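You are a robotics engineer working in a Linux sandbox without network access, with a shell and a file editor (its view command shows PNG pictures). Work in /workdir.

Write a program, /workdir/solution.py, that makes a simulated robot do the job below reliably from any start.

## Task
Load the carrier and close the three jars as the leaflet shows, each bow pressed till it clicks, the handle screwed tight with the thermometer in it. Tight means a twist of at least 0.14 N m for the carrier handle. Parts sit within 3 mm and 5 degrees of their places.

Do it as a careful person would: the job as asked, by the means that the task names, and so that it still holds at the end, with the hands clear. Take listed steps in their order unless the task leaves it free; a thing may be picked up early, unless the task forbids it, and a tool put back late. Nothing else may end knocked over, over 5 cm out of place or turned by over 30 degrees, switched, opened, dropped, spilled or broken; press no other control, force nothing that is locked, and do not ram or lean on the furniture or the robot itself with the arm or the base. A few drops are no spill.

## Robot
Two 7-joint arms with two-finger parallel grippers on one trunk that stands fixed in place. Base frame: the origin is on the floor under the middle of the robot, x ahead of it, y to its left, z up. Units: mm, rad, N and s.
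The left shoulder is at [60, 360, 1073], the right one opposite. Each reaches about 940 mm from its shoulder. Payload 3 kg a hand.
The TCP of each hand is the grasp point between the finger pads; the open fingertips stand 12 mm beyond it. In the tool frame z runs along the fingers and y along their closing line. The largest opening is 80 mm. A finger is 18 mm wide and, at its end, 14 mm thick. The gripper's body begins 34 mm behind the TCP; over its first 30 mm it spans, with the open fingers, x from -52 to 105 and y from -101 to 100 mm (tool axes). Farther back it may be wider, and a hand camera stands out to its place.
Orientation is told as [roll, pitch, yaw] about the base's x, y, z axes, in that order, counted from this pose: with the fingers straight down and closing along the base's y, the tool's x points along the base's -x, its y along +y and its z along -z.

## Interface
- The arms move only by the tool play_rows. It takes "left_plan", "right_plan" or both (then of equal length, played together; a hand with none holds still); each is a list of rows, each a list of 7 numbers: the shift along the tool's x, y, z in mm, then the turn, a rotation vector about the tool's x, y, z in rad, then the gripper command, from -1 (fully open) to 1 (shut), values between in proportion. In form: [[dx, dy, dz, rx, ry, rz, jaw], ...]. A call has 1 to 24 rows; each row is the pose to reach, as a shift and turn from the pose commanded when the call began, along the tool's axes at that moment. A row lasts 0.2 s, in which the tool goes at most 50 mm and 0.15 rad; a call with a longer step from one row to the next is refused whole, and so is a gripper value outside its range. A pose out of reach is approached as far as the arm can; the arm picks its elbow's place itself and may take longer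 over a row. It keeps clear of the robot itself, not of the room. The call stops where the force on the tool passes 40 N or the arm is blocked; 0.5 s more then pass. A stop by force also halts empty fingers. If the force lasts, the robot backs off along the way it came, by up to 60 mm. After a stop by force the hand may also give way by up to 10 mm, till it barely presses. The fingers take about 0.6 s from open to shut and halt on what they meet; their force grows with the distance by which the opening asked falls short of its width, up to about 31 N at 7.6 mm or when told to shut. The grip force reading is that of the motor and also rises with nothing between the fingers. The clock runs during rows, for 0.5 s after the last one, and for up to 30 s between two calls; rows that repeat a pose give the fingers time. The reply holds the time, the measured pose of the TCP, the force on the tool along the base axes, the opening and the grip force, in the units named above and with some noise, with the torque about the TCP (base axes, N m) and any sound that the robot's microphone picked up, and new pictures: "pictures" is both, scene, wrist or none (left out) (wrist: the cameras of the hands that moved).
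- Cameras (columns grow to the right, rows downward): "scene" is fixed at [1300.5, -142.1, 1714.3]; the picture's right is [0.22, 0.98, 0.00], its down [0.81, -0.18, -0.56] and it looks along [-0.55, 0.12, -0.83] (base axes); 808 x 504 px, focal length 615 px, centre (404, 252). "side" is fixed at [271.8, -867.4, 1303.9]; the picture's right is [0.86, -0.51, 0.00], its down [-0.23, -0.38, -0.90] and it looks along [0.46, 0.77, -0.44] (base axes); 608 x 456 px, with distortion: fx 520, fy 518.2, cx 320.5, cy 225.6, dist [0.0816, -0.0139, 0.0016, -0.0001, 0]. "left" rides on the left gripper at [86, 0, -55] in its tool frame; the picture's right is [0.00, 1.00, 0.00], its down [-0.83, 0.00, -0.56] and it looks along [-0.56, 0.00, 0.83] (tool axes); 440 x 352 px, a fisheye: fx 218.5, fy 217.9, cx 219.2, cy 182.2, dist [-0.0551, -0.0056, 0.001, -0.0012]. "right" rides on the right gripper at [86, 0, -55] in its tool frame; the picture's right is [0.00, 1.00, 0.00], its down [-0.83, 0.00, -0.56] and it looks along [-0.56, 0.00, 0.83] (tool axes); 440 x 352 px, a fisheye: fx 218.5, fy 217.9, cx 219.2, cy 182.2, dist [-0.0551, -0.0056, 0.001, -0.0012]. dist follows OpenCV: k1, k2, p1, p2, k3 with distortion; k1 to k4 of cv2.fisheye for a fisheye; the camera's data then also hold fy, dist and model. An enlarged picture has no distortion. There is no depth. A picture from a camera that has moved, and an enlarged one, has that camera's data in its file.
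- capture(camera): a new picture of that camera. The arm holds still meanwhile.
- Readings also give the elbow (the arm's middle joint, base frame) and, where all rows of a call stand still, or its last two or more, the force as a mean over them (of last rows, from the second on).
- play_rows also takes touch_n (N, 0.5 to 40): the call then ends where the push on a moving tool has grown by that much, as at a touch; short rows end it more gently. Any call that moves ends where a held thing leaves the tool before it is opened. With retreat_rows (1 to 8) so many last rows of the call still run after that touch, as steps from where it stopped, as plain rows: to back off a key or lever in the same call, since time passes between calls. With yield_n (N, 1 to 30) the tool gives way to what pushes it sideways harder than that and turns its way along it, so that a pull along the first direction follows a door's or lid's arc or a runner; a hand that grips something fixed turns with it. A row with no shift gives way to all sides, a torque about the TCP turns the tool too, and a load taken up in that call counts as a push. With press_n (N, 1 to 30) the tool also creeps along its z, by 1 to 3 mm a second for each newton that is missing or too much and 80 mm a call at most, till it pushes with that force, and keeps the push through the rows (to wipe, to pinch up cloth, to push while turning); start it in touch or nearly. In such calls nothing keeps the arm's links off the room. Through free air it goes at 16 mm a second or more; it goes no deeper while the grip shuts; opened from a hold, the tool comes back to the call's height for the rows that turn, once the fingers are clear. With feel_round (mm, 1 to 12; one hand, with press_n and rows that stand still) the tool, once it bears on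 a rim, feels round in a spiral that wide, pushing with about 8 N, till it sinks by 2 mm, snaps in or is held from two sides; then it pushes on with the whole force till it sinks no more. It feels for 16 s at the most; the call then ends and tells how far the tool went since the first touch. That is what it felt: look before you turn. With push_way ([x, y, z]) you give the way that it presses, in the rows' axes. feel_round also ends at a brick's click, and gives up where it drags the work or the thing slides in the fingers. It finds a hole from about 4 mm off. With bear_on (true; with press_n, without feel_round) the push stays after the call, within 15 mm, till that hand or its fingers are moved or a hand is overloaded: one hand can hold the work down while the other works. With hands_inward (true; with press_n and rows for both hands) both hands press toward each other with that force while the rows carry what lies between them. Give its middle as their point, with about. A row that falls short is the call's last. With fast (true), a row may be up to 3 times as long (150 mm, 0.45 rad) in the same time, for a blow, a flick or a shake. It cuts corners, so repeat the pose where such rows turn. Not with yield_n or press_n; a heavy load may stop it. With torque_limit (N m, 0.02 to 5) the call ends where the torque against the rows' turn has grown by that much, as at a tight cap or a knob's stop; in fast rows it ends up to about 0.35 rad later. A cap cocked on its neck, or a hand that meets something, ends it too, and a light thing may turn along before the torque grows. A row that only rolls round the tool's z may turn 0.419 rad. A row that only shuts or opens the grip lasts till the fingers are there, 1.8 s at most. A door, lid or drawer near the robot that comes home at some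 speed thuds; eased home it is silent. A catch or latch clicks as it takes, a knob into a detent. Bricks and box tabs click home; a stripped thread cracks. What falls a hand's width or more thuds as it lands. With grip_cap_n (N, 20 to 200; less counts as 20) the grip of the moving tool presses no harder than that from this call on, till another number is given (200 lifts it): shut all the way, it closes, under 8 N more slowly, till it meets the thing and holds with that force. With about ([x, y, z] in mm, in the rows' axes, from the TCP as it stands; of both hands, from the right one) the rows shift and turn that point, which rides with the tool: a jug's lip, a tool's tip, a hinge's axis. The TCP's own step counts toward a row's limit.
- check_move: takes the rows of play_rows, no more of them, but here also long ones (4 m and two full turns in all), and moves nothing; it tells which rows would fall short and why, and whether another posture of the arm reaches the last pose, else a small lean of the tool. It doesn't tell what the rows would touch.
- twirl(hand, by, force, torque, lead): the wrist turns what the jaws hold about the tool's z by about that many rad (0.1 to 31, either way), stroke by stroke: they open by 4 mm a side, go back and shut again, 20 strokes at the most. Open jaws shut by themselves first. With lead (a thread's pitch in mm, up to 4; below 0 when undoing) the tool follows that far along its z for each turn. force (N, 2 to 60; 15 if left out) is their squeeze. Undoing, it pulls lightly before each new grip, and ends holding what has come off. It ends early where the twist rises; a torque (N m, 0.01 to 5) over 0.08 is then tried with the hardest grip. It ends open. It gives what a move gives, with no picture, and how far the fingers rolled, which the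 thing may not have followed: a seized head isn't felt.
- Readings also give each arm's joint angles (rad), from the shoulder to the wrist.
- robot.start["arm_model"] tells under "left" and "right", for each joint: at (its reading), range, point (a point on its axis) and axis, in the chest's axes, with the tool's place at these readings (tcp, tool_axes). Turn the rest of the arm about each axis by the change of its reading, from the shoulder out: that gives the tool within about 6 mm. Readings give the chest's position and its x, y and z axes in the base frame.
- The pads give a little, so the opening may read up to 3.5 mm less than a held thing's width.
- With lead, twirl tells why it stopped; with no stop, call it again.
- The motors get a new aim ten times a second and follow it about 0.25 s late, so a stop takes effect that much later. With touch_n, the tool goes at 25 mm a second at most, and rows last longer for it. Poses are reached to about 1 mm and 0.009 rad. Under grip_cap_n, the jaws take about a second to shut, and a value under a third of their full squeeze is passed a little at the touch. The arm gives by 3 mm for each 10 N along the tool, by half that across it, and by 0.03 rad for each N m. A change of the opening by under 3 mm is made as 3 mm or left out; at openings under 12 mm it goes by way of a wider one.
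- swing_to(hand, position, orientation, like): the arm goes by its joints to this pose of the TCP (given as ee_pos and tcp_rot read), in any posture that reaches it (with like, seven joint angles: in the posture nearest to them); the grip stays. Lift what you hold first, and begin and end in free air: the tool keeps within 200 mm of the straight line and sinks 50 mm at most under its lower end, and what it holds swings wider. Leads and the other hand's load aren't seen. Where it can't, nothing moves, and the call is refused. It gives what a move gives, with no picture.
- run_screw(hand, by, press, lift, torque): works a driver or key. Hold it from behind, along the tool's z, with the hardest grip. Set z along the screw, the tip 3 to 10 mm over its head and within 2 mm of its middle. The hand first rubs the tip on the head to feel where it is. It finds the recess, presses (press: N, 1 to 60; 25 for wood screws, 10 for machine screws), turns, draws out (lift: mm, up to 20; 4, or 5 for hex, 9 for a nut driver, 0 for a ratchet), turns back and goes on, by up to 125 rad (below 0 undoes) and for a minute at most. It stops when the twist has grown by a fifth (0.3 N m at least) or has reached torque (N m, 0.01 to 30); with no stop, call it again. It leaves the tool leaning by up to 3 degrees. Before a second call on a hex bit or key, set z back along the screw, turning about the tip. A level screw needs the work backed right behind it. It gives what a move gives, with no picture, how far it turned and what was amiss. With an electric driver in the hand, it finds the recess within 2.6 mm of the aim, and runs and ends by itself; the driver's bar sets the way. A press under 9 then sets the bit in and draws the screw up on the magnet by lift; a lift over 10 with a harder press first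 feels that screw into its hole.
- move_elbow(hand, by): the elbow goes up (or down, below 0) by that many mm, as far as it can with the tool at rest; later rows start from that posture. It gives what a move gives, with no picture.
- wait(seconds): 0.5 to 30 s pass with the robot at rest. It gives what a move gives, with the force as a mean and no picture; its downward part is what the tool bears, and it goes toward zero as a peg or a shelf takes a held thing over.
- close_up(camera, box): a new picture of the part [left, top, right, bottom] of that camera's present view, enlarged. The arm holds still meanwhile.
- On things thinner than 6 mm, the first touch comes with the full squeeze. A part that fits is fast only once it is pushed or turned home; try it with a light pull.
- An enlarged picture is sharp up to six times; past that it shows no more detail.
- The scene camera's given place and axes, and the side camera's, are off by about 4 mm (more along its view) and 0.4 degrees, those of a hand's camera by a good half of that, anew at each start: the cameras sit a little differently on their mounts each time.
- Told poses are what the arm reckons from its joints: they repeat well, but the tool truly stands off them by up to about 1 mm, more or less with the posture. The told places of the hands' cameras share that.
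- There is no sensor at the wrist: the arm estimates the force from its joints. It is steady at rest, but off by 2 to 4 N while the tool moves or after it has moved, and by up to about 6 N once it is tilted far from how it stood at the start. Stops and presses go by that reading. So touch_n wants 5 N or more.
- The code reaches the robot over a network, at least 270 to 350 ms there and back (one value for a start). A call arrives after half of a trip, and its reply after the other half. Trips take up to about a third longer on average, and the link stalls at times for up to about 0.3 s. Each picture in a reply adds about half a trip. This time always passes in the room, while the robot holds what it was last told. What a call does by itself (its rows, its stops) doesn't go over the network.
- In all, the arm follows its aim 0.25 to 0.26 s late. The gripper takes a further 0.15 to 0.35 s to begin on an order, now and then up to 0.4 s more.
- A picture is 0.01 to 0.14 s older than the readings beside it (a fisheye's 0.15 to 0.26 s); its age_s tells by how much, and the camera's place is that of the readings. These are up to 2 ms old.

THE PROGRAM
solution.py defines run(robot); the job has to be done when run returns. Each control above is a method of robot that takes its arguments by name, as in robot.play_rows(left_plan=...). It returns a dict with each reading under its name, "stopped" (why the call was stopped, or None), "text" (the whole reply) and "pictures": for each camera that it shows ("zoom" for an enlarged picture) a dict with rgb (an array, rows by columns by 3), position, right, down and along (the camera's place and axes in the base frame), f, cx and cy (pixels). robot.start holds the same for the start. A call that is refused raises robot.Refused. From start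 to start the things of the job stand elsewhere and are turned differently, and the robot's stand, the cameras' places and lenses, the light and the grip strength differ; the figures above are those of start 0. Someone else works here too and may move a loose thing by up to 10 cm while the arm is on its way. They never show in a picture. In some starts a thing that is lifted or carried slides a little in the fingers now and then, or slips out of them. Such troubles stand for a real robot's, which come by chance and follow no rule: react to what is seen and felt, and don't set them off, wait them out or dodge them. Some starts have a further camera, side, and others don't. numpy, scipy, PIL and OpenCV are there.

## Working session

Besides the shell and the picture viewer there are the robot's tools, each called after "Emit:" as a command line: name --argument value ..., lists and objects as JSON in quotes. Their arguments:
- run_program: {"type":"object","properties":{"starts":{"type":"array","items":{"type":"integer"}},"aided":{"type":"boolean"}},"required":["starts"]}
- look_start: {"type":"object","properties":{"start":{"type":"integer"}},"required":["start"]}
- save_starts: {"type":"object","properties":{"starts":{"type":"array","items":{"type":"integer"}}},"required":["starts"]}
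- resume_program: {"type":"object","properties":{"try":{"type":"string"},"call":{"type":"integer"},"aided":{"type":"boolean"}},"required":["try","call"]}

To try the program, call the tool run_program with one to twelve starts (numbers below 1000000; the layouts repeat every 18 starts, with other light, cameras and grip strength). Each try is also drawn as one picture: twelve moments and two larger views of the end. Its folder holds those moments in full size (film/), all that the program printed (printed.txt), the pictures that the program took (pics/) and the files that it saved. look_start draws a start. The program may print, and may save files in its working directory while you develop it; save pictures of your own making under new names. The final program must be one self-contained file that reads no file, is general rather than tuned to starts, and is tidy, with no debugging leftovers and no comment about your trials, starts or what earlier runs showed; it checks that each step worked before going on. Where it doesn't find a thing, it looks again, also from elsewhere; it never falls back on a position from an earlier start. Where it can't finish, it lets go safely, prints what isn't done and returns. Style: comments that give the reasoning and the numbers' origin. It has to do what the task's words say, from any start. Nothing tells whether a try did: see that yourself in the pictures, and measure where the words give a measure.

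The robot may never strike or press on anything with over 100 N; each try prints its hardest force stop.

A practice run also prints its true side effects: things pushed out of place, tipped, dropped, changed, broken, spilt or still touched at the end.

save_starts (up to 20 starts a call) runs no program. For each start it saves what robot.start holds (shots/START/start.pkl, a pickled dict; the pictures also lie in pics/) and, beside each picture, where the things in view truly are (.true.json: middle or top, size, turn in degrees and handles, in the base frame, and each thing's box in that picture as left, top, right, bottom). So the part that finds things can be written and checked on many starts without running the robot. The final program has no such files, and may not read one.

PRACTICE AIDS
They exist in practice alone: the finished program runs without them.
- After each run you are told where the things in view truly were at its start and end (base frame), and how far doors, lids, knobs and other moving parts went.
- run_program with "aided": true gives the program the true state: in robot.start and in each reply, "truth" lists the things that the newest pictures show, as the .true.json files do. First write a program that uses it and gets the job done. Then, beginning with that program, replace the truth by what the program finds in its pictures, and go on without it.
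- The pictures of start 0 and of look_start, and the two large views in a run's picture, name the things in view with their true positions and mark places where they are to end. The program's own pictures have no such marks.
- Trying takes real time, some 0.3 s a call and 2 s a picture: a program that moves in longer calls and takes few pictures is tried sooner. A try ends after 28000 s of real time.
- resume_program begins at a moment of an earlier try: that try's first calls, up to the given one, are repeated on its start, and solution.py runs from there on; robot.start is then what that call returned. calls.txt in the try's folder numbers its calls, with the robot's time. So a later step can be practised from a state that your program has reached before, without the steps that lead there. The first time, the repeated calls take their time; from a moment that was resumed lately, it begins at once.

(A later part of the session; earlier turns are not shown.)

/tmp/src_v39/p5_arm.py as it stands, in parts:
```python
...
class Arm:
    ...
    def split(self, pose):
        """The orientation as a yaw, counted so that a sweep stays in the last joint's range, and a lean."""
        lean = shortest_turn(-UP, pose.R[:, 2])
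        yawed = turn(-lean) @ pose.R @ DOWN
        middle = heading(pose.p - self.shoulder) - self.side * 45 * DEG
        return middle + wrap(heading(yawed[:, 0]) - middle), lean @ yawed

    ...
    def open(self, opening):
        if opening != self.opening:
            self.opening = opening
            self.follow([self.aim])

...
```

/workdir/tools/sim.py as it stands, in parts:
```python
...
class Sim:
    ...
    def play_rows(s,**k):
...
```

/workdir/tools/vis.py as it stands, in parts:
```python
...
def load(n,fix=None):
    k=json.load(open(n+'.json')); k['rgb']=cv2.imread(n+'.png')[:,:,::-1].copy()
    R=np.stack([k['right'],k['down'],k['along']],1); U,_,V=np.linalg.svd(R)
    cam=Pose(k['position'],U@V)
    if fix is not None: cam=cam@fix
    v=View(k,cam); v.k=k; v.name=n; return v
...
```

Emit:
run_program --starts '[54,55,56,57,58,59,60,61,62,63,64,65]'

```text
start 54: the program ran to its end; ended at 1169 s after 519 calls; force stops 0; side effects: none; picture: runs/044_start54/film.png
truly, at the start (base frame, mm): jar carrier middle [787.0, -53.0, 751.0], turned -88.0 degrees; small jar of apricots middle [745.0, 103.0, 778.0], turned 70.0 degrees; rubber ring middle [663.0, -250.0, 758.0], turned -91.0 degrees; glass lid middle [589.0, 86.0, 746.0], turned 49.0 degrees; small jar of apricots middle [593.0, 432.0, 778.0], turned 124.0 degrees; rubber ring middle [753.0, -251.0, 758.0], turned -91.0 degrees; glass lid middle [858.0, 108.0, 746.0], turned 125.0 degrees; small jar of apricots middle [812.0, 251.0, 778.0], turned 21.0 degrees; rubber ring middle [843.0, -253.0, 758.0], turned -91.0 degrees; glass lid middle [633.0, 305.0, 746.0], turned -27.0 degrees; dial thermometer middle [767.0, -327.0, 769.0], turned 1.0 degrees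; spring bow middle [682.0, 213.0, 746.0], turned -99.0 degrees; spring bow middle [701.0, 436.0, 746.0], turned 176.0 degrees; spring bow middle [793.0, 384.0, 746.0], turned -134.0 degrees; carrier handle middle [875.0, -472.0, 754.0], turned -85.0 degrees; draining board middle [752.0, -306.0, 765.0], turned -91.0 degrees
truly, at the end (base frame, mm): jar carrier middle [671.0, -42.0, 751.0], turned -95.0 degrees; small jar of apricots middle [727.0, -47.0, 783.0], turned 73.0 degrees; rubber ring middle [639.0, -89.0, 813.0], turned -107.0 degrees; glass lid middle [727.0, -48.0, 821.0], turned 44.0 degrees; small jar of apricots middle [638.0, -89.0, 783.0], turned 126.0 degrees; rubber ring middle [728.0, -47.0, 813.0], turned -96.0 degrees; glass lid middle [646.0, 9.0, 821.0], turned 74.0 degrees; small jar of apricots middle [647.0, 9.0, 783.0], turned 108.0 degrees; rubber ring middle [646.0, 9.0, 813.0], turned -84.0 degrees; glass lid middle [639.0, -88.0, 821.0], turned -24.0 degrees; dial thermometer middle [671.0, -42.0, 855.0], turned 177.0 degrees; spring bow middle [638.0, -89.0, 824.0], turned -35.0 degrees; spring bow middle [727.0, -47.0, 824.0], turned -35.0 degrees; spring bow middle [647.0, 9.0, 824.0], turned -35.0 degrees; carrier handle middle [671.0, -42.0, 818.0], turned 171.0 degrees; draining board middle [752.0, -306.0, 765.0], turned -91.0 degrees
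again: the jar isn't between the fingers
done

start 55: the program ran to its end; ended at 1148 s after 517 calls; force stops 0; side effects: none; picture: runs/044_start55/film.png
truly, at the start (base frame, mm): jar carrier middle [777.0, 34.0, 751.0], turned -167.0 degrees; small jar of apricots middle [582.0, 498.0, 778.0], turned 27.0 degrees; rubber ring middle [630.0, -204.0, 758.0], turned -75.0 degrees; glass lid middle [679.0, 335.0, 746.0], turned -172.0 degrees; small jar of apricots middle [833.0, 196.0, 778.0], turned -102.0 degrees; rubber ring middle [717.0, -181.0, 758.0], turned -75.0 degrees; glass lid middle [792.0, 299.0, 746.0], turned 133.0 degrees; small jar of apricots middle [918.0, 380.0, 778.0], turned -106.0 degrees; rubber ring middle [805.0, -159.0, 758.0], turned -75.0 degrees; glass lid middle [610.0, 44.0, 746.0], turned 13.0 degrees; dial thermometer middle [889.0, -254.0, 769.0], turned -15.0 degrees; spring bow middle [571.0, 308.0, 746.0], turned -100.0 degrees; spring bow middle [697.0, 214.0, 746.0], turned 89.0 degrees; spring bow middle [794.0, 479.0, 746.0], turned -137.0 degrees; carrier handle middle [657.0, -333.0, 762.0], turned -75.0 degrees; draining board middle [731.0, -235.0, 765.0], turned -75.0 degrees
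truly, at the end (base frame, mm): jar carrier middle [694.0, -2.0, 751.0], turned -163.0 degrees; small jar of apricots middle [640.0, 11.0, 783.0], turned -16.0 degrees; rubber ring middle [640.0, 11.0, 813.0], turned -82.0 degrees; glass lid middle [640.0, 11.0, 821.0], turned -162.0 degrees; small jar of apricots middle [709.0, -56.0, 783.0], turned -115.0 degrees; rubber ring middle [709.0, -56.0, 813.0], turned -81.0 degrees; glass lid middle [709.0, -56.0, 821.0], turned 128.0 degrees; small jar of apricots middle [733.0, 39.0, 783.0], turned -164.0 degrees; rubber ring middle [732.0, 39.0, 813.0], turned -75.0 degrees; glass lid middle [732.0, 39.0, 821.0], turned 63.0 degrees; dial thermometer middle [694.0, -3.0, 855.0], turned -176.0 degrees; spring bow middle [709.0, -56.0, 824.0], turned -103.0 degrees; spring bow middle [640.0, 11.0, 824.0], turned 77.0 degrees; spring bow middle [733.0, 39.0, 824.0], turned 77.0 degrees; carrier handle middle [694.0, -2.0, 818.0], turned -162.0 degrees; draining board middle [731.0, -235.0, 765.0], turned -75.0 degrees
again: the bow slipped from the left hand
done

start 56: the program ran to its end; ended at 1173 s after 522 calls; force stops 0; side effects: none; picture: runs/044_start56/film.png
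truly, at the start (base frame, mm): jar carrier middle [739.0, -105.0, 751.0], turned -89.0 degrees; small jar of apricots middle [589.0, -139.0, 778.0], turned -124.0 degrees; rubber ring middle [625.0, -274.0, 758.0], turned -89.0 degrees; glass lid middle [658.0, 326.0, 746.0], turned -69.0 degrees; small jar of apricots middle [587.0, 57.0, 778.0], turned -74.0 degrees; rubber ring middle [715.0, -273.0, 758.0], turned -89.0 degrees; glass lid middle [827.0, 194.0, 746.0], turned 118.0 degrees; small jar of apricots middle [779.0, 61.0, 778.0], turned 68.0 degrees; rubber ring middle [805.0, -271.0, 758.0], turned -89.0 degrees; glass lid middle [700.0, 167.0, 746.0], turned -92.0 degrees; dial thermometer middle [821.0, -522.0, 761.0], turned -76.0 degrees; spring bow middle [588.0, -42.0, 746.0], turned -90.0 degrees; spring bow middle [639.0, 245.0, 746.0], turned -5.0 degrees; spring bow middle [784.0, 333.0, 746.0], turned 82.0 degrees; carrier handle middle [872.0, -422.0, 758.0], turned -145.0 degrees; draining board middle [716.0, -328.0, 765.0], turned -89.0 degrees
truly, at the end (base frame, mm): jar carrier middle [669.0, -57.0, 751.0], turned -86.0 degrees; small jar of apricots middle [646.0, -108.0, 783.0], turned -143.0 degrees; rubber ring middle [637.0, -11.0, 813.0], turned -99.0 degrees; glass lid middle [636.0, -11.0, 821.0], turned -57.0 degrees; small jar of apricots middle [637.0, -11.0, 783.0], turned -63.0 degrees; rubber ring middle [645.0, -108.0, 813.0], turned -99.0 degrees; glass lid middle [725.0, -54.0, 821.0], turned 123.0 degrees; small jar of apricots middle [725.0, -53.0, 783.0], turned 80.0 degrees; rubber ring middle [725.0, -54.0, 813.0], turned -91.0 degrees; glass lid middle [645.0, -108.0, 821.0], turned -104.0 degrees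; dial thermometer middle [669.0, -57.0, 855.0], turned -143.0 degrees; spring bow middle [646.0, -108.0, 824.0], turned -147.0 degrees; spring bow middle [637.0, -11.0, 824.0], turned 35.0 degrees; spring bow middle [725.0, -53.0, 824.0], turned 34.0 degrees; carrier handle middle [669.0, -57.0, 818.0], turned -167.0 degrees; draining board middle [716.0, -328.0, 765.0], turned -89.0 degrees
done

start 57: the program ran to its end; ended at 1122 s after 502 calls; force stops 0; side effects: none; picture: runs/044_start57/film.png
truly, at the start (base frame, mm): jar carrier middle [746.0, 38.0, 751.0], turned 90.0 degrees; small jar of apricots middle [581.0, 15.0, 778.0], turned -28.0 degrees; rubber ring middle [630.0, -200.0, 758.0], turned -92.0 degrees; glass lid middle [578.0, 105.0, 746.0], turned -174.0 degrees; small jar of apricots middle [950.0, 321.0, 778.0], turned -126.0 degrees; rubber ring middle [720.0, -203.0, 758.0], turned -92.0 degrees; glass lid middle [743.0, 311.0, 746.0], turned -83.0 degrees; small jar of apricots middle [833.0, 250.0, 778.0], turned -88.0 degrees; rubber ring middle [810.0, -206.0, 758.0], turned -92.0 degrees; glass lid middle [798.0, 411.0, 746.0], turned -133.0 degrees; dial thermometer middle [651.0, -419.0, 752.0], turned 161.0 degrees; spring bow middle [724.0, 201.0, 746.0], turned -165.0 degrees; spring bow middle [637.0, 420.0, 746.0], turned 177.0 degrees; spring bow middle [620.0, 203.0, 746.0], turned 38.0 degrees; carrier handle middle [839.0, -387.0, 758.0], turned -152.0 degrees; draining board middle [718.0, -258.0, 765.0], turned -92.0 degrees
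truly, at the end (base frame, mm): jar carrier middle [691.0, 8.0, 751.0], turned 95.0 degrees; small jar of apricots middle [636.0, 3.0, 783.0], turned -28.0 degrees; rubber ring middle [636.0, 3.0, 813.0], turned -95.0 degrees; glass lid middle [636.0, 3.0, 821.0], turned -178.0 degrees; small jar of apricots middle [716.0, 59.0, 783.0], turned -172.0 degrees; rubber ring middle [724.0, -38.0, 813.0], turned -94.0 degrees; glass lid middle [724.0, -38.0, 821.0], turned -86.0 degrees; small jar of apricots middle [724.0, -38.0, 783.0], turned -92.0 degrees; rubber ring middle [715.0, 59.0, 813.0], turned -87.0 degrees; glass lid middle [715.0, 59.0, 821.0], turned -128.0 degrees; dial thermometer middle [692.0, 7.0, 855.0], turned 180.0 degrees; spring bow middle [716.0, 59.0, 824.0], turned -85.0 degrees; spring bow middle [724.0, -38.0, 824.0], turned -86.0 degrees; spring bow middle [636.0, 3.0, 824.0], turned -86.0 degrees; carrier handle middle [691.0, 8.0, 818.0], turned -168.0 degrees; draining board middle [718.0, -258.0, 765.0], turned -92.0 degrees
done

start 58: the program ran to its end; ended at 1127 s after 514 calls; force stops 0; side effects: none; picture: runs/044_start58/film.png
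truly, at the start (base frame, mm): jar carrier middle [776.0, 34.0, 751.0], turned -97.0 degrees; small jar of apricots middle [685.0, 425.0, 778.0], turned 15.0 degrees; rubber ring middle [637.0, -186.0, 758.0], turned -98.0 degrees; glass lid middle [587.0, 31.0, 746.0], turned -33.0 degrees; small jar of apricots middle [794.0, 200.0, 778.0], turned 142.0 degrees; rubber ring middle [726.0, -199.0, 758.0], turned -98.0 degrees; glass lid middle [631.0, 335.0, 746.0], turned 0.0 degrees; small jar of apricots middle [678.0, 219.0, 778.0], turned 25.0 degrees; rubber ring middle [815.0, -212.0, 758.0], turned -98.0 degrees; glass lid middle [765.0, 294.0, 746.0], turned -102.0 degrees; dial thermometer middle [758.0, -286.0, 769.0], turned 111.0 degrees; spring bow middle [770.0, 510.0, 746.0], turned -93.0 degrees; spring bow middle [563.0, 426.0, 746.0], turned -100.0 degrees; spring bow middle [807.0, 384.0, 746.0], turned -129.0 degrees; carrier handle middle [725.0, -363.0, 757.0], turned 23.0 degrees; draining board middle [718.0, -253.0, 765.0], turned -98.0 degrees
truly, at the end (base frame, mm): jar carrier middle [692.0, 8.0, 751.0], turned -101.0 degrees; small jar of apricots middle [655.0, -35.0, 783.0], turned 27.0 degrees; rubber ring middle [655.0, -35.0, 813.0], turned -110.0 degrees; glass lid middle [655.0, -34.0, 821.0], turned 24.0 degrees; small jar of apricots middle [673.0, 60.0, 783.0], turned 138.0 degrees; rubber ring middle [747.0, -3.0, 813.0], turned -97.0 degrees; glass lid middle [746.0, -3.0, 821.0], turned 3.0 degrees; small jar of apricots middle [747.0, -3.0, 783.0], turned 29.0 degrees; rubber ring middle [673.0, 60.0, 813.0], turned -96.0 degrees; glass lid middle [672.0, 61.0, 821.0], turned -105.0 degrees; dial thermometer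 middle [693.0, 8.0, 855.0], turned -156.0 degrees; spring bow middle [747.0, -3.0, 824.0], turned -42.0 degrees; spring bow middle [655.0, -35.0, 824.0], turned -41.0 degrees; spring bow middle [673.0, 60.0, 824.0], turned -41.0 degrees; carrier handle middle [692.0, 8.0, 818.0], turned -166.0 degrees; draining board middle [718.0, -254.0, 765.0], turned -98.0 degrees
done

start 59: the program ran to its end; ended at 1554 s after 685 calls; force stops 1, the hardest at 40 N; side effects: none; picture: runs/044_start59/film.png
truly, at the start (base frame, mm): jar carrier middle [763.0, 49.0, 751.0], turned -13.0 degrees; small jar of apricots middle [691.0, 237.0, 778.0], turned -102.0 degrees; rubber ring middle [665.0, -150.0, 758.0], turned -88.0 degrees; glass lid middle [683.0, 340.0, 746.0], turned -102.0 degrees; small jar of apricots middle [576.0, 164.0, 778.0], turned 169.0 degrees; rubber ring middle [755.0, -147.0, 758.0], turned -88.0 degrees; glass lid middle [606.0, 490.0, 746.0], turned 135.0 degrees; small jar of apricots middle [789.0, 262.0, 778.0], turned -7.0 degrees; rubber ring middle [845.0, -143.0, 758.0], turned -88.0 degrees; glass lid middle [884.0, 293.0, 746.0], turned 49.0 degrees; dial thermometer middle [771.0, -407.0, 761.0], turned -163.0 degrees; spring bow middle [592.0, 386.0, 746.0], turned -9.0 degrees; spring bow middle [739.0, 471.0, 746.0], turned 90.0 degrees; spring bow middle [822.0, 400.0, 746.0], turned -91.0 degrees; carrier handle middle [600.0, -372.0, 754.0], turned 50.0 degrees; draining board middle [757.0, -202.0, 765.0], turned -88.0 degrees
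truly, at the end (base frame, mm): jar carrier middle [695.0, 22.0, 751.0], turned -8.0 degrees; small jar of apricots middle [703.0, 77.0, 783.0], turned -164.0 degrees; rubber ring middle [642.0, 0.0, 813.0], turned -90.0 degrees; glass lid middle [739.0, -14.0, 821.0], turned -96.0 degrees; small jar of apricots middle [642.0, 0.0, 783.0], turned 124.0 degrees; rubber ring middle [739.0, -14.0, 813.0], turned -98.0 degrees; glass lid middle [643.0, -1.0, 821.0], turned 141.0 degrees; small jar of apricots middle [739.0, -13.0, 783.0], turned -8.0 degrees; rubber ring middle [702.0, 78.0, 813.0], turned -102.0 degrees; glass lid middle [702.0, 78.0, 821.0], turned 3.0 degrees; dial thermometer middle [695.0, 22.0, 855.0], turned -173.0 degrees; spring bow middle [642.0, 0.0, 824.0], turned -68.0 degrees; spring bow middle [739.0, -13.0, 824.0], turned -68.0 degrees; spring bow middle [703.0, 77.0, 824.0], turned 112.0 degrees; carrier handle middle [695.0, 22.0, 818.0], turned -167.0 degrees; draining board middle [757.0, -202.0, 765.0], turned -88.0 degrees
again: the jar doesn't sit right
again: stopped in row 2 (left hand): the force on the tool passed its limit at 40 N (the readings are from after the stop); the commanded pose is now the measured one
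again: the left hand met something over the jar
again: the ring slipped from the right hand
again: the bow slipped from the right hand
done

start 60: the program ran to its end; ended at 1138 s after 502 calls; force stops 0; side effects: none; picture: runs/044_start60/film.png
truly, at the start (base frame, mm): jar carrier middle [752.0, -140.0, 751.0], turned 92.0 degrees; small jar of apricots middle [789.0, 210.0, 778.0], turned 164.0 degrees; rubber ring middle [677.0, -336.0, 758.0], turned -92.0 degrees; glass lid middle [585.0, -128.0, 746.0], turned -160.0 degrees; small jar of apricots middle [657.0, 287.0, 778.0], turned 98.0 degrees; rubber ring middle [767.0, -339.0, 758.0], turned -92.0 degrees; glass lid middle [918.0, 237.0, 746.0], turned 166.0 degrees; small jar of apricots middle [853.0, 47.0, 778.0], turned -170.0 degrees; rubber ring middle [857.0, -342.0, 758.0], turned -92.0 degrees; glass lid middle [568.0, 88.0, 746.0], turned -80.0 degrees; dial thermometer middle [708.0, -471.0, 769.0], turned -142.0 degrees; spring bow middle [795.0, 303.0, 746.0], turned 116.0 degrees; spring bow middle [641.0, 34.0, 746.0], turned -98.0 degrees; spring bow middle [633.0, 179.0, 746.0], turned 137.0 degrees; carrier handle middle [619.0, -444.0, 757.0], turned -48.0 degrees; draining board middle [765.0, -394.0, 765.0], turned -92.0 degrees
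truly, at the end (base frame, mm): jar carrier middle [689.0, -4.0, 751.0], turned 90.0 degrees; small jar of apricots middle [717.0, -52.0, 783.0], turned 165.0 degrees; rubber ring middle [633.0, -4.0, 813.0], turned -101.0 degrees; glass lid middle [633.0, -5.0, 821.0], turned -158.0 degrees; small jar of apricots middle [633.0, -4.0, 783.0], turned 106.0 degrees; rubber ring middle [718.0, -52.0, 813.0], turned -103.0 degrees; glass lid middle [717.0, 44.0, 821.0], turned -110.0 degrees; small jar of apricots middle [717.0, 45.0, 783.0], turned 160.0 degrees; rubber ring middle [718.0, 46.0, 813.0], turned -93.0 degrees; glass lid middle [717.0, -52.0, 821.0], turned -87.0 degrees; dial thermometer middle [690.0, -3.0, 855.0], turned -154.0 degrees; spring bow middle [717.0, 45.0, 824.0], turned -90.0 degrees; spring bow middle [633.0, -4.0, 824.0], turned -89.0 degrees; spring bow middle [717.0, -52.0, 824.0], turned -90.0 degrees; carrier handle middle [689.0, -4.0, 818.0], turned -164.0 degrees; draining board middle [765.0, -394.0, 765.0], turned -92.0 degrees
done

start 61: the program ran to its end; ended at 1050 s after 473 calls; force stops 0; side effects: none; picture: runs/044_start61/film.png
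truly, at the start (base frame, mm): jar carrier middle [781.0, 24.0, 751.0], turned -87.0 degrees; small jar of apricots middle [605.0, 203.0, 778.0], turned 12.0 degrees; rubber ring middle [679.0, -162.0, 758.0], turned -96.0 degrees; glass lid middle [594.0, 444.0, 746.0], turned 87.0 degrees; small jar of apricots middle [624.0, 6.0, 778.0], turned -62.0 degrees; rubber ring middle [769.0, -171.0, 758.0], turned -96.0 degrees; glass lid middle [623.0, 307.0, 746.0], turned -72.0 degrees; small jar of apricots middle [820.0, 457.0, 778.0], turned 97.0 degrees; rubber ring middle [858.0, -180.0, 758.0], turned -96.0 degrees; glass lid middle [715.0, 407.0, 746.0], turned -14.0 degrees; dial thermometer middle [568.0, -184.0, 761.0], turned -59.0 degrees; spring bow middle [784.0, 196.0, 746.0], turned 102.0 degrees; spring bow middle [788.0, 310.0, 746.0], turned -10.0 degrees; spring bow middle [877.0, 231.0, 746.0], turned -62.0 degrees; carrier handle middle [782.0, -359.0, 758.0], turned -145.0 degrees; draining board middle [763.0, -226.0, 765.0], turned -96.0 degrees
truly, at the end (base frame, mm): jar carrier middle [693.0, -1.0, 751.0], turned -90.0 degrees; small jar of apricots middle [664.0, -49.0, 783.0], turned 19.0 degrees; rubber ring middle [664.0, -50.0, 813.0], turned -103.0 degrees; glass lid middle [663.0, -49.0, 821.0], turned 95.0 degrees; small jar of apricots middle [749.0, -2.0, 783.0], turned -9.0 degrees; rubber ring middle [749.0, -2.0, 813.0], turned -99.0 degrees; glass lid middle [748.0, -2.0, 821.0], turned -65.0 degrees; small jar of apricots middle [665.0, 48.0, 783.0], turned 98.0 degrees; rubber ring middle [664.0, 48.0, 813.0], turned -96.0 degrees; glass lid middle [664.0, 49.0, 821.0], turned -13.0 degrees; dial thermometer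 middle [694.0, 0.0, 855.0], turned -165.0 degrees; spring bow middle [749.0, -2.0, 824.0], turned -31.0 degrees; spring bow middle [664.0, -49.0, 824.0], turned -31.0 degrees; spring bow middle [665.0, 48.0, 824.0], turned -29.0 degrees; carrier handle middle [693.0, -1.0, 818.0], turned -163.0 degrees; draining board middle [763.0, -226.0, 765.0], turned -96.0 degrees
done

start 62: the program ran to its end; ended at 1091 s after 481 calls; force stops 0; side effects: none; picture: runs/044_start62/film.png
truly, at the start (base frame, mm): jar carrier middle [750.0, 57.0, 751.0], turned -87.0 degrees; small jar of apricots middle [590.0, 166.0, 778.0], turned -54.0 degrees; rubber ring middle [656.0, -147.0, 758.0], turned -91.0 degrees; glass lid middle [598.0, 302.0, 746.0], turned -3.0 degrees; small jar of apricots middle [694.0, 233.0, 778.0], turned 177.0 degrees; rubber ring middle [746.0, -149.0, 758.0], turned -91.0 degrees; glass lid middle [837.0, 469.0, 746.0], turned -106.0 degrees; small jar of apricots middle [851.0, 250.0, 778.0], turned 80.0 degrees; rubber ring middle [836.0, -150.0, 758.0], turned -91.0 degrees; glass lid middle [923.0, 353.0, 746.0], turned -66.0 degrees; dial thermometer middle [766.0, -412.0, 761.0], turned 74.0 degrees; spring bow middle [613.0, 403.0, 746.0], turned 77.0 degrees; spring bow middle [828.0, 386.0, 746.0], turned -13.0 degrees; spring bow middle [701.0, 518.0, 746.0], turned -179.0 degrees; carrier handle middle [869.0, -82.0, 757.0], turned -160.0 degrees; draining board middle [745.0, -204.0, 765.0], turned -91.0 degrees
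truly, at the end (base frame, mm): jar carrier middle [685.0, 16.0, 751.0], turned -93.0 degrees; small jar of apricots middle [655.0, -30.0, 783.0], turned -101.0 degrees; rubber ring middle [655.0, -30.0, 813.0], turned -103.0 degrees; glass lid middle [654.0, -30.0, 821.0], turned 9.0 degrees; small jar of apricots middle [741.0, 13.0, 783.0], turned -179.0 degrees; rubber ring middle [740.0, 12.0, 813.0], turned -89.0 degrees; glass lid middle [740.0, 13.0, 821.0], turned -103.0 degrees; small jar of apricots middle [660.0, 66.0, 783.0], turned 77.0 degrees; rubber ring middle [660.0, 66.0, 813.0], turned -95.0 degrees; glass lid middle [659.0, 66.0, 821.0], turned 13.0 degrees; dial thermometer middle [684.0, 17.0, 855.0], turned -166.0 degrees; spring bow middle [655.0, -30.0, 824.0], turned -32.0 degrees; spring bow middle [741.0, 13.0, 824.0], turned -33.0 degrees; spring bow middle [660.0, 66.0, 824.0], turned -33.0 degrees; carrier handle middle [685.0, 16.0, 818.0], turned -166.0 degrees; draining board middle [745.0, -204.0, 765.0], turned -91.0 degrees
done

start 63: the program ran to its end; ended at 1280 s after 559 calls; force stops 0; side effects: none; picture: runs/044_start63/film.png
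truly, at the start (base frame, mm): jar carrier middle [787.0, -167.0, 751.0], turned 73.0 degrees; small jar of apricots middle [641.0, 307.0, 778.0], turned 169.0 degrees; rubber ring middle [676.0, -364.0, 758.0], turned -92.0 degrees; glass lid middle [614.0, -156.0, 746.0], turned 31.0 degrees; small jar of apricots middle [900.0, 159.0, 778.0], turned 24.0 degrees; rubber ring middle [766.0, -366.0, 758.0], turned -92.0 degrees; glass lid middle [684.0, 37.0, 746.0], turned 8.0 degrees; small jar of apricots middle [783.0, 18.0, 778.0], turned 82.0 degrees; rubber ring middle [856.0, -369.0, 758.0], turned -92.0 degrees; glass lid middle [723.0, 175.0, 746.0], turned -123.0 degrees; dial thermometer middle [828.0, -590.0, 752.0], turned 91.0 degrees; spring bow middle [597.0, -2.0, 746.0], turned -77.0 degrees; spring bow middle [753.0, 324.0, 746.0], turned 165.0 degrees; spring bow middle [594.0, 108.0, 746.0], turned 159.0 degrees; carrier handle middle [640.0, -509.0, 758.0], turned 73.0 degrees
truly, at the end (base frame, mm): jar carrier middle [649.0, -87.0, 751.0], turned 68.0 degrees; small jar of apricots middle [596.0, -66.0, 783.0], turned 170.0 degrees; rubber ring middle [596.0, -66.0, 813.0], turned -99.0 degrees; glass lid middle [657.0, -143.0, 821.0], turned 9.0 degrees; small jar of apricots middle [692.0, -52.0, 783.0], turned -6.0 degrees; rubber ring middle [658.0, -143.0, 813.0], turned -106.0 degrees; glass lid middle [595.0, -66.0, 821.0], turned 12.0 degrees; small jar of apricots middle [657.0, -142.0, 783.0], turned 76.0 degrees; rubber ring middle [691.0, -52.0, 813.0], turned -85.0 degrees; glass lid middle [691.0, -52.0, 821.0], turned -116.0 degrees; dial thermometer middle [648.0, -86.0, 855.0], turned 81.0 degrees; spring bow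 middle [692.0, -52.0, 824.0], turned -112.0 degrees; spring bow middle [657.0, -142.0, 824.0], turned 68.0 degrees; spring bow middle [596.0, -66.0, 824.0], turned 68.0 degrees; carrier handle middle [649.0, -87.0, 818.0], turned -171.0 degrees; draining board middle [765.0, -421.0, 765.0], turned -92.0 degrees
again: the bow slipped from the left hand
done

start 64: the program ran to its end; ended at 1272 s after 564 calls; force stops 0; side effects: none; picture: runs/044_start64/film.png
truly, at the start (base frame, mm): jar carrier middle [772.0, 41.0, 751.0], turned 167.0 degrees; small jar of apricots middle [581.0, -38.0, 778.0], turned -19.0 degrees; rubber ring middle [680.0, -157.0, 758.0], turned -103.0 degrees; glass lid middle [577.0, 227.0, 746.0], turned 72.0 degrees; small jar of apricots middle [672.0, 202.0, 778.0], turned 88.0 degrees; rubber ring middle [768.0, -177.0, 758.0], turned -103.0 degrees; glass lid middle [711.0, 315.0, 746.0], turned -131.0 degrees; small jar of apricots middle [797.0, 217.0, 778.0], turned 49.0 degrees; rubber ring middle [855.0, -196.0, 758.0], turned -103.0 degrees; glass lid middle [853.0, 323.0, 746.0], turned 149.0 degrees; dial thermometer middle [851.0, -346.0, 761.0], turned 55.0 degrees; spring bow middle [587.0, 465.0, 746.0], turned 179.0 degrees; spring bow middle [713.0, 511.0, 746.0], turned -149.0 degrees; spring bow middle [590.0, 321.0, 746.0], turned -25.0 degrees; carrier handle middle [562.0, -223.0, 754.0], turned -168.0 degrees; draining board middle [756.0, -230.0, 765.0], turned -103.0 degrees
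truly, at the end (base frame, mm): jar carrier middle [683.0, 11.0, 751.0], turned 163.0 degrees; small jar of apricots middle [667.0, -44.0, 783.0], turned 24.0 degrees; rubber ring middle [667.0, -44.0, 813.0], turned -114.0 degrees; glass lid middle [667.0, -43.0, 821.0], turned 90.0 degrees; small jar of apricots middle [737.0, 22.0, 783.0], turned 107.0 degrees; rubber ring middle [737.0, 21.0, 813.0], turned -101.0 degrees; glass lid middle [738.0, 22.0, 821.0], turned -127.0 degrees; small jar of apricots middle [645.0, 51.0, 783.0], turned 45.0 degrees; rubber ring middle [645.0, 51.0, 813.0], turned -105.0 degrees; glass lid middle [645.0, 51.0, 821.0], turned 145.0 degrees; dial thermometer middle [683.0, 11.0, 855.0], turned 24.0 degrees; spring bow middle [737.0, 22.0, 824.0], turned -18.0 degrees; spring bow middle [645.0, 51.0, 824.0], turned -18.0 degrees; spring bow middle [667.0, -44.0, 824.0], turned -18.0 degrees; carrier handle middle [683.0, 11.0, 818.0], turned -171.0 degrees; draining board middle [755.0, -230.0, 765.0], turned -103.0 degrees
again: the bow slipped from the left hand
again: the thermometer slipped from the right hand
done

start 65: the program ran to its end; ended at 1232 s after 546 calls; force stops 0; side effects: none; picture: runs/044_start65/film.png
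truly, at the start (base frame, mm): jar carrier middle [750.0, 0.0, 751.0], turned -90.0 degrees; small jar of apricots middle [585.0, -72.0, 778.0], turned -162.0 degrees; rubber ring middle [634.0, -213.0, 758.0], turned -89.0 degrees; glass lid middle [597.0, 50.0, 746.0], turned -109.0 degrees; small jar of apricots middle [663.0, 283.0, 778.0], turned 47.0 degrees; rubber ring middle [724.0, -211.0, 758.0], turned -89.0 degrees; glass lid middle [763.0, 308.0, 746.0], turned 101.0 degrees; small jar of apricots middle [779.0, 178.0, 778.0], turned 18.0 degrees; rubber ring middle [814.0, -209.0, 758.0], turned -89.0 degrees; glass lid middle [910.0, 341.0, 746.0], turned 148.0 degrees; dial thermometer middle [842.0, -134.0, 761.0], turned -144.0 degrees; spring bow middle [604.0, 424.0, 746.0], turned 154.0 degrees; spring bow middle [602.0, 138.0, 746.0], turned -40.0 degrees; spring bow middle [707.0, 405.0, 746.0], turned -157.0 degrees; carrier handle middle [794.0, -347.0, 762.0], turned 111.0 degrees; draining board middle [725.0, -266.0, 765.0], turned -89.0 degrees
truly, at the end (base frame, mm): jar carrier middle [691.0, 2.0, 751.0], turned -89.0 degrees; small jar of apricots middle [662.0, 50.0, 783.0], turned -168.0 degrees; rubber ring middle [662.0, 50.0, 813.0], turned -95.0 degrees; glass lid middle [662.0, 50.0, 821.0], turned -92.0 degrees; small jar of apricots middle [664.0, -48.0, 783.0], turned 56.0 degrees; rubber ring middle [664.0, -49.0, 813.0], turned -96.0 degrees; glass lid middle [664.0, -48.0, 821.0], turned 94.0 degrees; small jar of apricots middle [747.0, 4.0, 783.0], turned 29.0 degrees; rubber ring middle [748.0, 4.0, 813.0], turned -88.0 degrees; glass lid middle [747.0, 4.0, 821.0], turned 95.0 degrees; dial thermometer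 middle [691.0, 3.0, 855.0], turned -151.0 degrees; spring bow middle [662.0, 50.0, 824.0], turned 31.0 degrees; spring bow middle [747.0, 4.0, 824.0], turned 32.0 degrees; spring bow middle [664.0, -48.0, 824.0], turned 31.0 degrees; carrier handle middle [691.0, 2.0, 818.0], turned -163.0 degrees; draining board middle [726.0, -266.0, 765.0], turned -89.0 degrees
done
```

```bash
cd /workdir; md5sum solution.py; ls runs/044_start59 runs/044_start59/film; head -c 1200 runs/044_start59/calls.txt; echo; grep -n -i "stop" runs/044_start59/calls.txt | cut -c1-220 | head -20
```

```text
8f329883887339c9bc0a4d9477b729e4  solution.py
runs/044_start59:
calls.txt
film
film.png
pics
printed.txt
solution.py

runs/044_start59/film:
00_0s.png
01_36s.png
02_110s.png
03_186s.png
04_266s.png
05_378s.png
06_470s.png
07_654s.png
08_899s.png
09_1113s.png
10_1301s.png
11_1554s.png
1 3.5 s play_rows
2 7.0 s play_rows
3 11.8 s play_rows
4 12.2 s close_up
5 14.5 s play_rows
6 14.8 s close_up
7 17.9 s play_rows
8 18.3 s close_up
9 20.5 s play_rows
10 20.9 s close_up
11 25.0 s play_rows
12 29.7 s play_rows
13 30.1 s close_up
14 32.4 s play_rows
15 32.7 s close_up
16 35.9 s play_rows
17 36.2 s close_up
18 39.1 s play_rows
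19 39.5 s close_up
20 47.9 s play_rows
21 49.4 s play_rows
22 49.7 s close_up
23 60.6 s play_rows
24 61.0 s close_up
25 72.0 s play_rows
26 72.3 s close_up
27 84.3 s play_rows
28 87.9 s play_rows
29 88.3 s close_up
30 98.5 s play_rows
31 98.9 s close_up
32 109.7 s play_rows
33 110.0 s close_up
34 141.9 s play_rows
35 143.8 s play_rows
36 144.2 s close_up
37 146.0 s play_rows
38 149.4 s play_rows
39 151.0 s play_rows
40 151.4 s close_up
41 153.4 s play_rows
42 157.5 s play_rows
43 158.9 s play_rows
44 163.9 s play_rows
45 166.8 s play_rows
46 167.2 s close_up
47 170.5 s play_rows
48 172.4 s play_rows
49 172.8 s close_up
50 174.8 s play_rows
51 176.9 s play_rows
52 178.6 s play_rows
53 179.0 s close_up
54 181.7 s play_rows
55 185.2 s play_rows
56 185.6 s close_up
57 186.4 s close_up
58 189.7 s play_rows
59 191.5 s play_rows
60 192.5 s play_rows
61 
```

View /workdir/runs/044_start59/film.png

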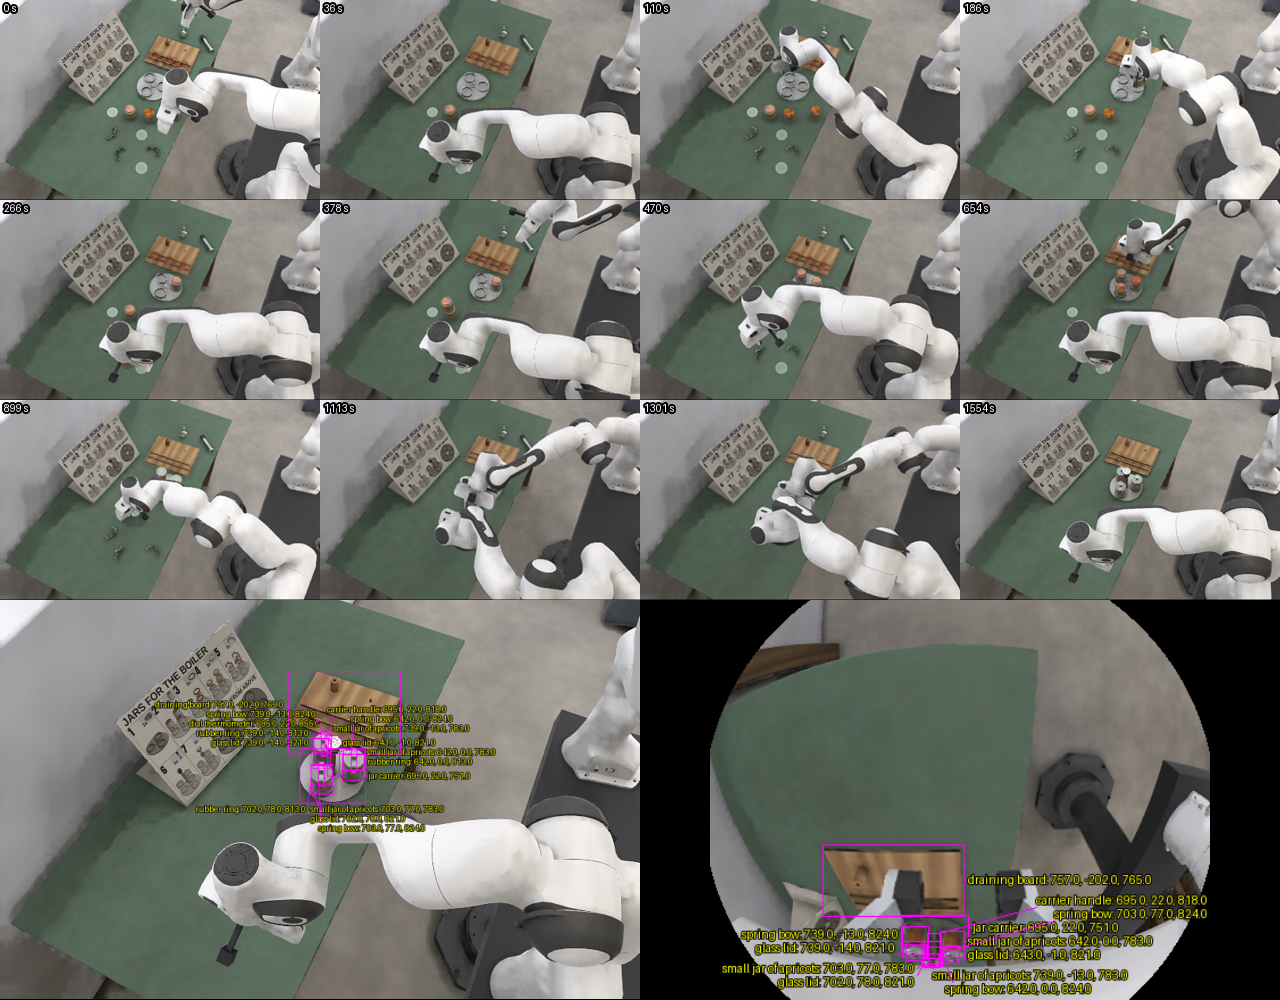

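```bash
cd /workdir/runs/044_start59; python3 -c "
import cv2,numpy as np
a=[cv2.imread('film/'+n+'.png') for n in ('03_186s','04_266s','05_378s','06_470s')]
print(a[0].shape)
h,w=a[0].shape[:2]
a=[cv2.resize(x[int(.15*h):int(.9*h),int(.25*w):int(.7*w)],None,fx=1.5,fy=1.5,interpolation=cv2.INTER_CUBIC) for x in a]
cv2.imwrite('/tmp/m.png',np.hstack(a))"; awk '$2>180 && $2<480' calls.txt | awk '{printf "%s:%s:%s ", $1,$2,substr($4,1,2)}'; ls pics | head -70 | tr '\n' ' '
```

```text
(400, 640, 3)
54:181.7:pl 55:185.2:pl 56:185.6:cl 57:186.4:cl 58:189.7:pl 59:191.5:pl 60:192.5:pl 61:193.6:pl 62:194.6:pl 63:195.7:pl 64:199.4:pl 65:200.9:pl 66:202.4:pl 67:202.8:cl 68:203.6:cl 69:206.8:pl 70:207.1:cl 71:209.2:pl 72:211.3:pl 73:213.0:pl 74:213.4:cl 75:215.7:pl 76:220.1:pl 77:220.6:cl 78:221.3:cl 79:223.0:pl 80:224.4:pl 81:225.5:pl 82:226.6:pl 83:230.3:pl 84:231.8:pl 85:233.3:pl 86:233.8:cl 87:239.1:pl 88:242.8:pl 89:243.2:cl 90:250.0:pl 91:252.5:pl 92:252.8:cl 93:257.5:pl 94:261.6:pl 95:261.9:cl 96:266.3:pl 97:270.4:pl 98:270.7:cl 99:275.2:pl 100:279.9:pl 101:280.3:cl 102:282.8:pl 103:283.1:cl 104:285.9:pl 105:286.2:cl 106:288.8:pl 107:289.1:cl 108:293.2:pl 109:297.9:pl 110:298.4:cl 111:300.5:pl 112:300.9:cl 113:304.7:pl 114:305.1:cl 115:308.4:pl 116:308.7:cl 117:321.8:pl 118:324.5:pl 119:324.9:cl 120:328.8:pl 121:330.2:pl 122:330.7:cl 123:334.8:pl 124:336.3:pl 125:338.4:pl 126:338.8:cl 127:346.1:pl 128:347.7:pl 129:348.0:cl 130:350.9:pl 131:351.3:cl 132:354.0:pl 133:354.4:cl 134:357.4:pl 135:357.8:cl 136:361.0:pl 137:361.4:cl 138:364.9:pl 139:365.4:cl 140:368.1:pl 141:368.5:cl 142:373.3:pl 143:378.0:pl 144:378.4:cl 145:381.0:pl 146:381.4:cl 147:384.5:pl 148:384.9:cl 149:387.9:pl 150:388.2:cl 151:397.1:pl 152:398.4:mo 153:402.2:sw 154:405.4:pl 155:405.8:cl 156:413.0:pl 157:415.7:pl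 158:416.1:cl 159:420.6:pl 160:422.1:mo 161:425.9:pl 162:426.3:cl 163:429.0:pl 164:431.2:pl 165:432.9:pl 166:433.2:cl 167:435.5:pl 168:440.1:pl 169:440.5:cl 170:441.4:cl 171:444.3:pl 172:445.7:pl 173:446.7:pl 174:447.9:pl 175:451.6:pl 176:453.1:pl 177:454.7:pl 178:455.0:cl 179:455.8:cl 180:461.2:pl 181:462.3:pl 182:462.7:cl 183:469.5:pl 184:474.5:pl 185:475.8:pl 186:476.2:cl 187:478.0:pl 188:478.3:cl 000_left.json 000_left.png 000_right.json 000_right.png 000_scene.json 000_scene.png 000_side.json 000_side.png 005_zoom.json 005_zoom.png 008_zoom.json 008_zoom.png 011_zoom.json 011_zoom.png 013_zoom.json 013_zoom.png 017_zoom.json 017_zoom.png 020_zoom.json 020_zoom.png 023_zoom.json 023_zoom.png 025_zoom.json 025_zoom.png 029_zoom.json 029_zoom.png 032_zoom.json 032_zoom.png 035_zoom.json 035_zoom.png 039_zoom.json 039_zoom.png 042_zoom.json 042_zoom.png 045_zoom.json 045_zoom.png 049_zoom.json 049_zoom.png 054_zoom.json 054_zoom.png 062_zoom.json 062_zoom.png 065_zoom.json 065_zoom.png 070_zoom.json 070_zoom.png 073_zoom.json 073_zoom.png 074_zoom.json 074_zoom.png 086_zoom.json 086_zoom.png 087_zoom.json 087_zoom.png 089_zoom.json 089_zoom.png 094_zoom.json 094_zoom.png 097_zoom.json 097_zoom.png 098_zoom.json 098_zoom.png 107_zoom.json 107_zoom.png 111_zoom.json 111_zoom.png 115_zoom.json 115_zoom.png 118_zoom.json 118_zoom.png 
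```

View /tmp/m.png

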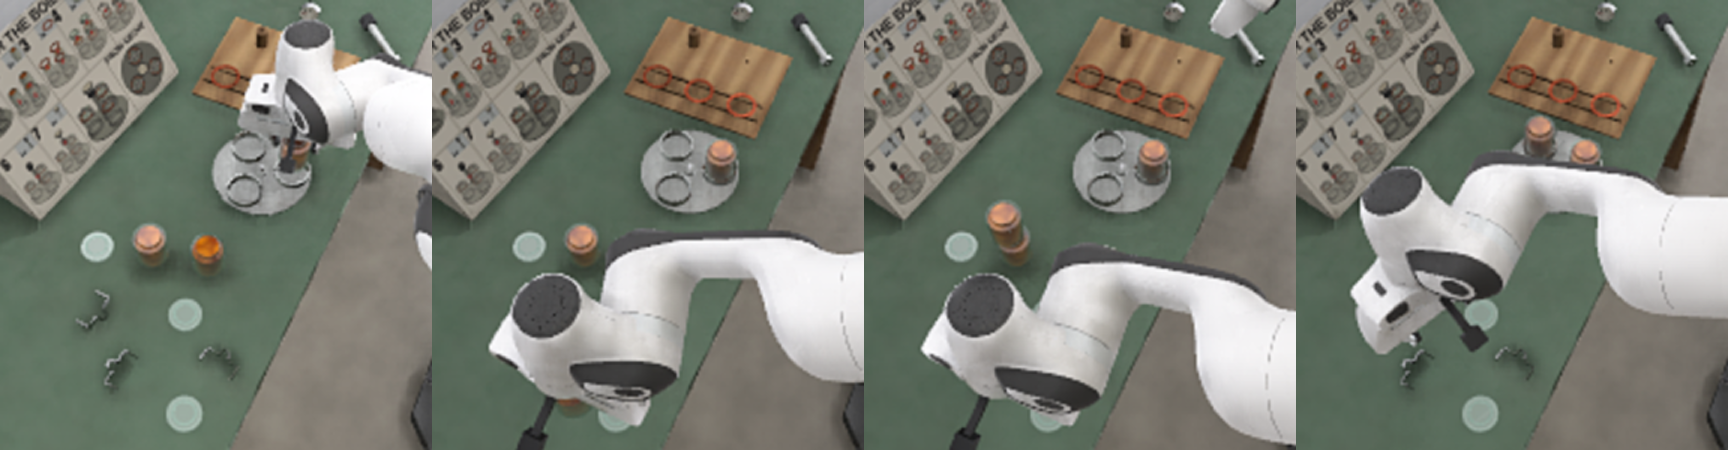

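```bash
cd /workdir/runs/044_start59; python3 - <<'E'
import cv2,numpy as np,glob,json
calls=[l.split() for l in open('calls.txt')]; cl=[c for c in calls if c[3]=='close_up']; P=sorted(glob.glob('pics/*_zoom.png'),key=lambda p:int(p[5:].split('_')[0]))
print(len(cl),len(P))
ims=[]
for c,p in zip(cl,P):
    if int(c[0]) in (70,74,77,78,86,89,92,95,119,122,126,129,131,133,155,158,162,166):
        im=cv2.resize(cv2.imread(p),(300,300)); cv2.putText(im,c[0]+' '+c[1],(4,20),0,.7,(0,255,255),2); ims.append(im)
        print(c[0],p,np.round(json.load(open(p[:-3]+'json'))['position']))
cv2.imwrite('/tmp/m.png',np.vstack([np.hstack(ims[i:i+6]) for i in (0,6,12)]))
E
```

```text
172 172
70 pics/089_zoom.png [666. 321. 951.]
74 pics/094_zoom.png [665. 320. 852.]
77 pics/097_zoom.png [708.  71. 892.]
78 pics/098_zoom.png [708.  71. 892.]
86 pics/107_zoom.png [710.  71. 916.]
89 pics/111_zoom.png [623. -68. 957.]
92 pics/115_zoom.png [ 728.  -14. 1080.]
95 pics/118_zoom.png [ 658.   56. 1080.]
119 pics/146_zoom.png [785. 349. 953.]
122 pics/149_zoom.png [786. 350. 952.]
126 pics/153_zoom.png [754. 342. 951.]
129 pics/157_zoom.png [ 786.  263. 1079.]
131 pics/159_zoom.png [ 717.  332. 1080.]
133 pics/161_zoom.png [ 849.  192. 1080.]
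155 pics/186_zoom.png [684. 263. 922.]
158 pics/189_zoom.png [ 776.  214. 1081.]
162 pics/194_zoom.png [753. 343. 952.]
166 pics/198_zoom.png [754. 342. 853.]
```

View /tmp/m.png

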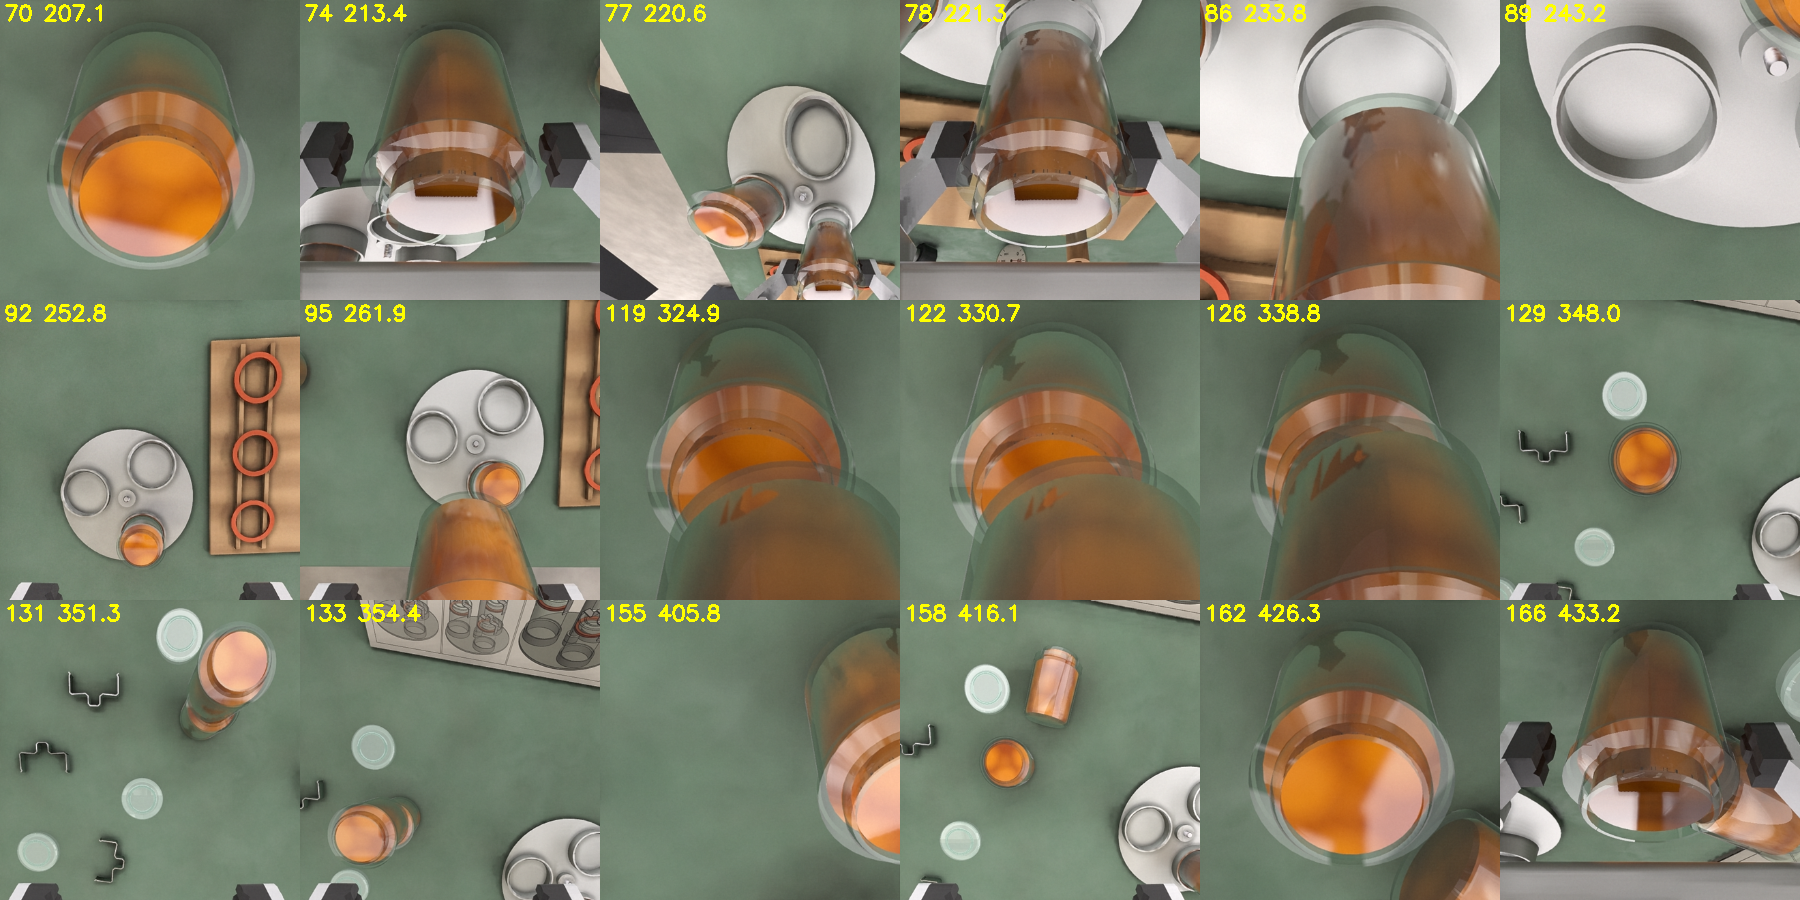

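```bash
cd /workdir; cat > solution.py <<'E'
import cv2, numpy as np
def run(robot):
    def say(tag, r):
        print(tag, r["left_ee_pos"], r["left_tcp_rot"], "F", r["left_wrist_force"], "T", r["left_torque"], "w", r["left_gripper_width"], "g", r["left_grip_force"], r.get("stopped"))
    def pic(tag):
        p = robot.close_up(camera="left", box=[110, 100, 330, 320])["pictures"]["zoom"]["rgb"]
        cv2.imwrite(f"x_{tag}.png", p[:, :, ::-1])
    def go(tag, rows, **k):
        r = robot.play_rows(left_plan=rows, **k); say(tag, r); pic(tag); return r
    say("start", robot.start); print(robot.start.get("text", "")[-500:]); pic("0")
    j = 1 - 76 / 40
    go("1up15", [[0, 0, -15, 0, 0, 0, j]])
    go("2up60", [[0, 0, -22, 0, 0, 0, j], [0, 0, -45, 0, 0, 0, j]])
    say("wait", robot.wait(seconds=3))
    go("3shut", [[0, 0, 0, 0, 0, 0, 1]])
    go("4down", [[0, 0, 3 * k, 0, 0, 0, 1] for k in range(1, 22)], touch_n=6)
    go("5open", [[0, 0, 0, 0, 0, 0, j]])
    go("6up", [[0, 0, -30, 0, 0, 0, j], [0, 0, -60, 0, 0, 0, j]])
E
```

```text
(no output)
```

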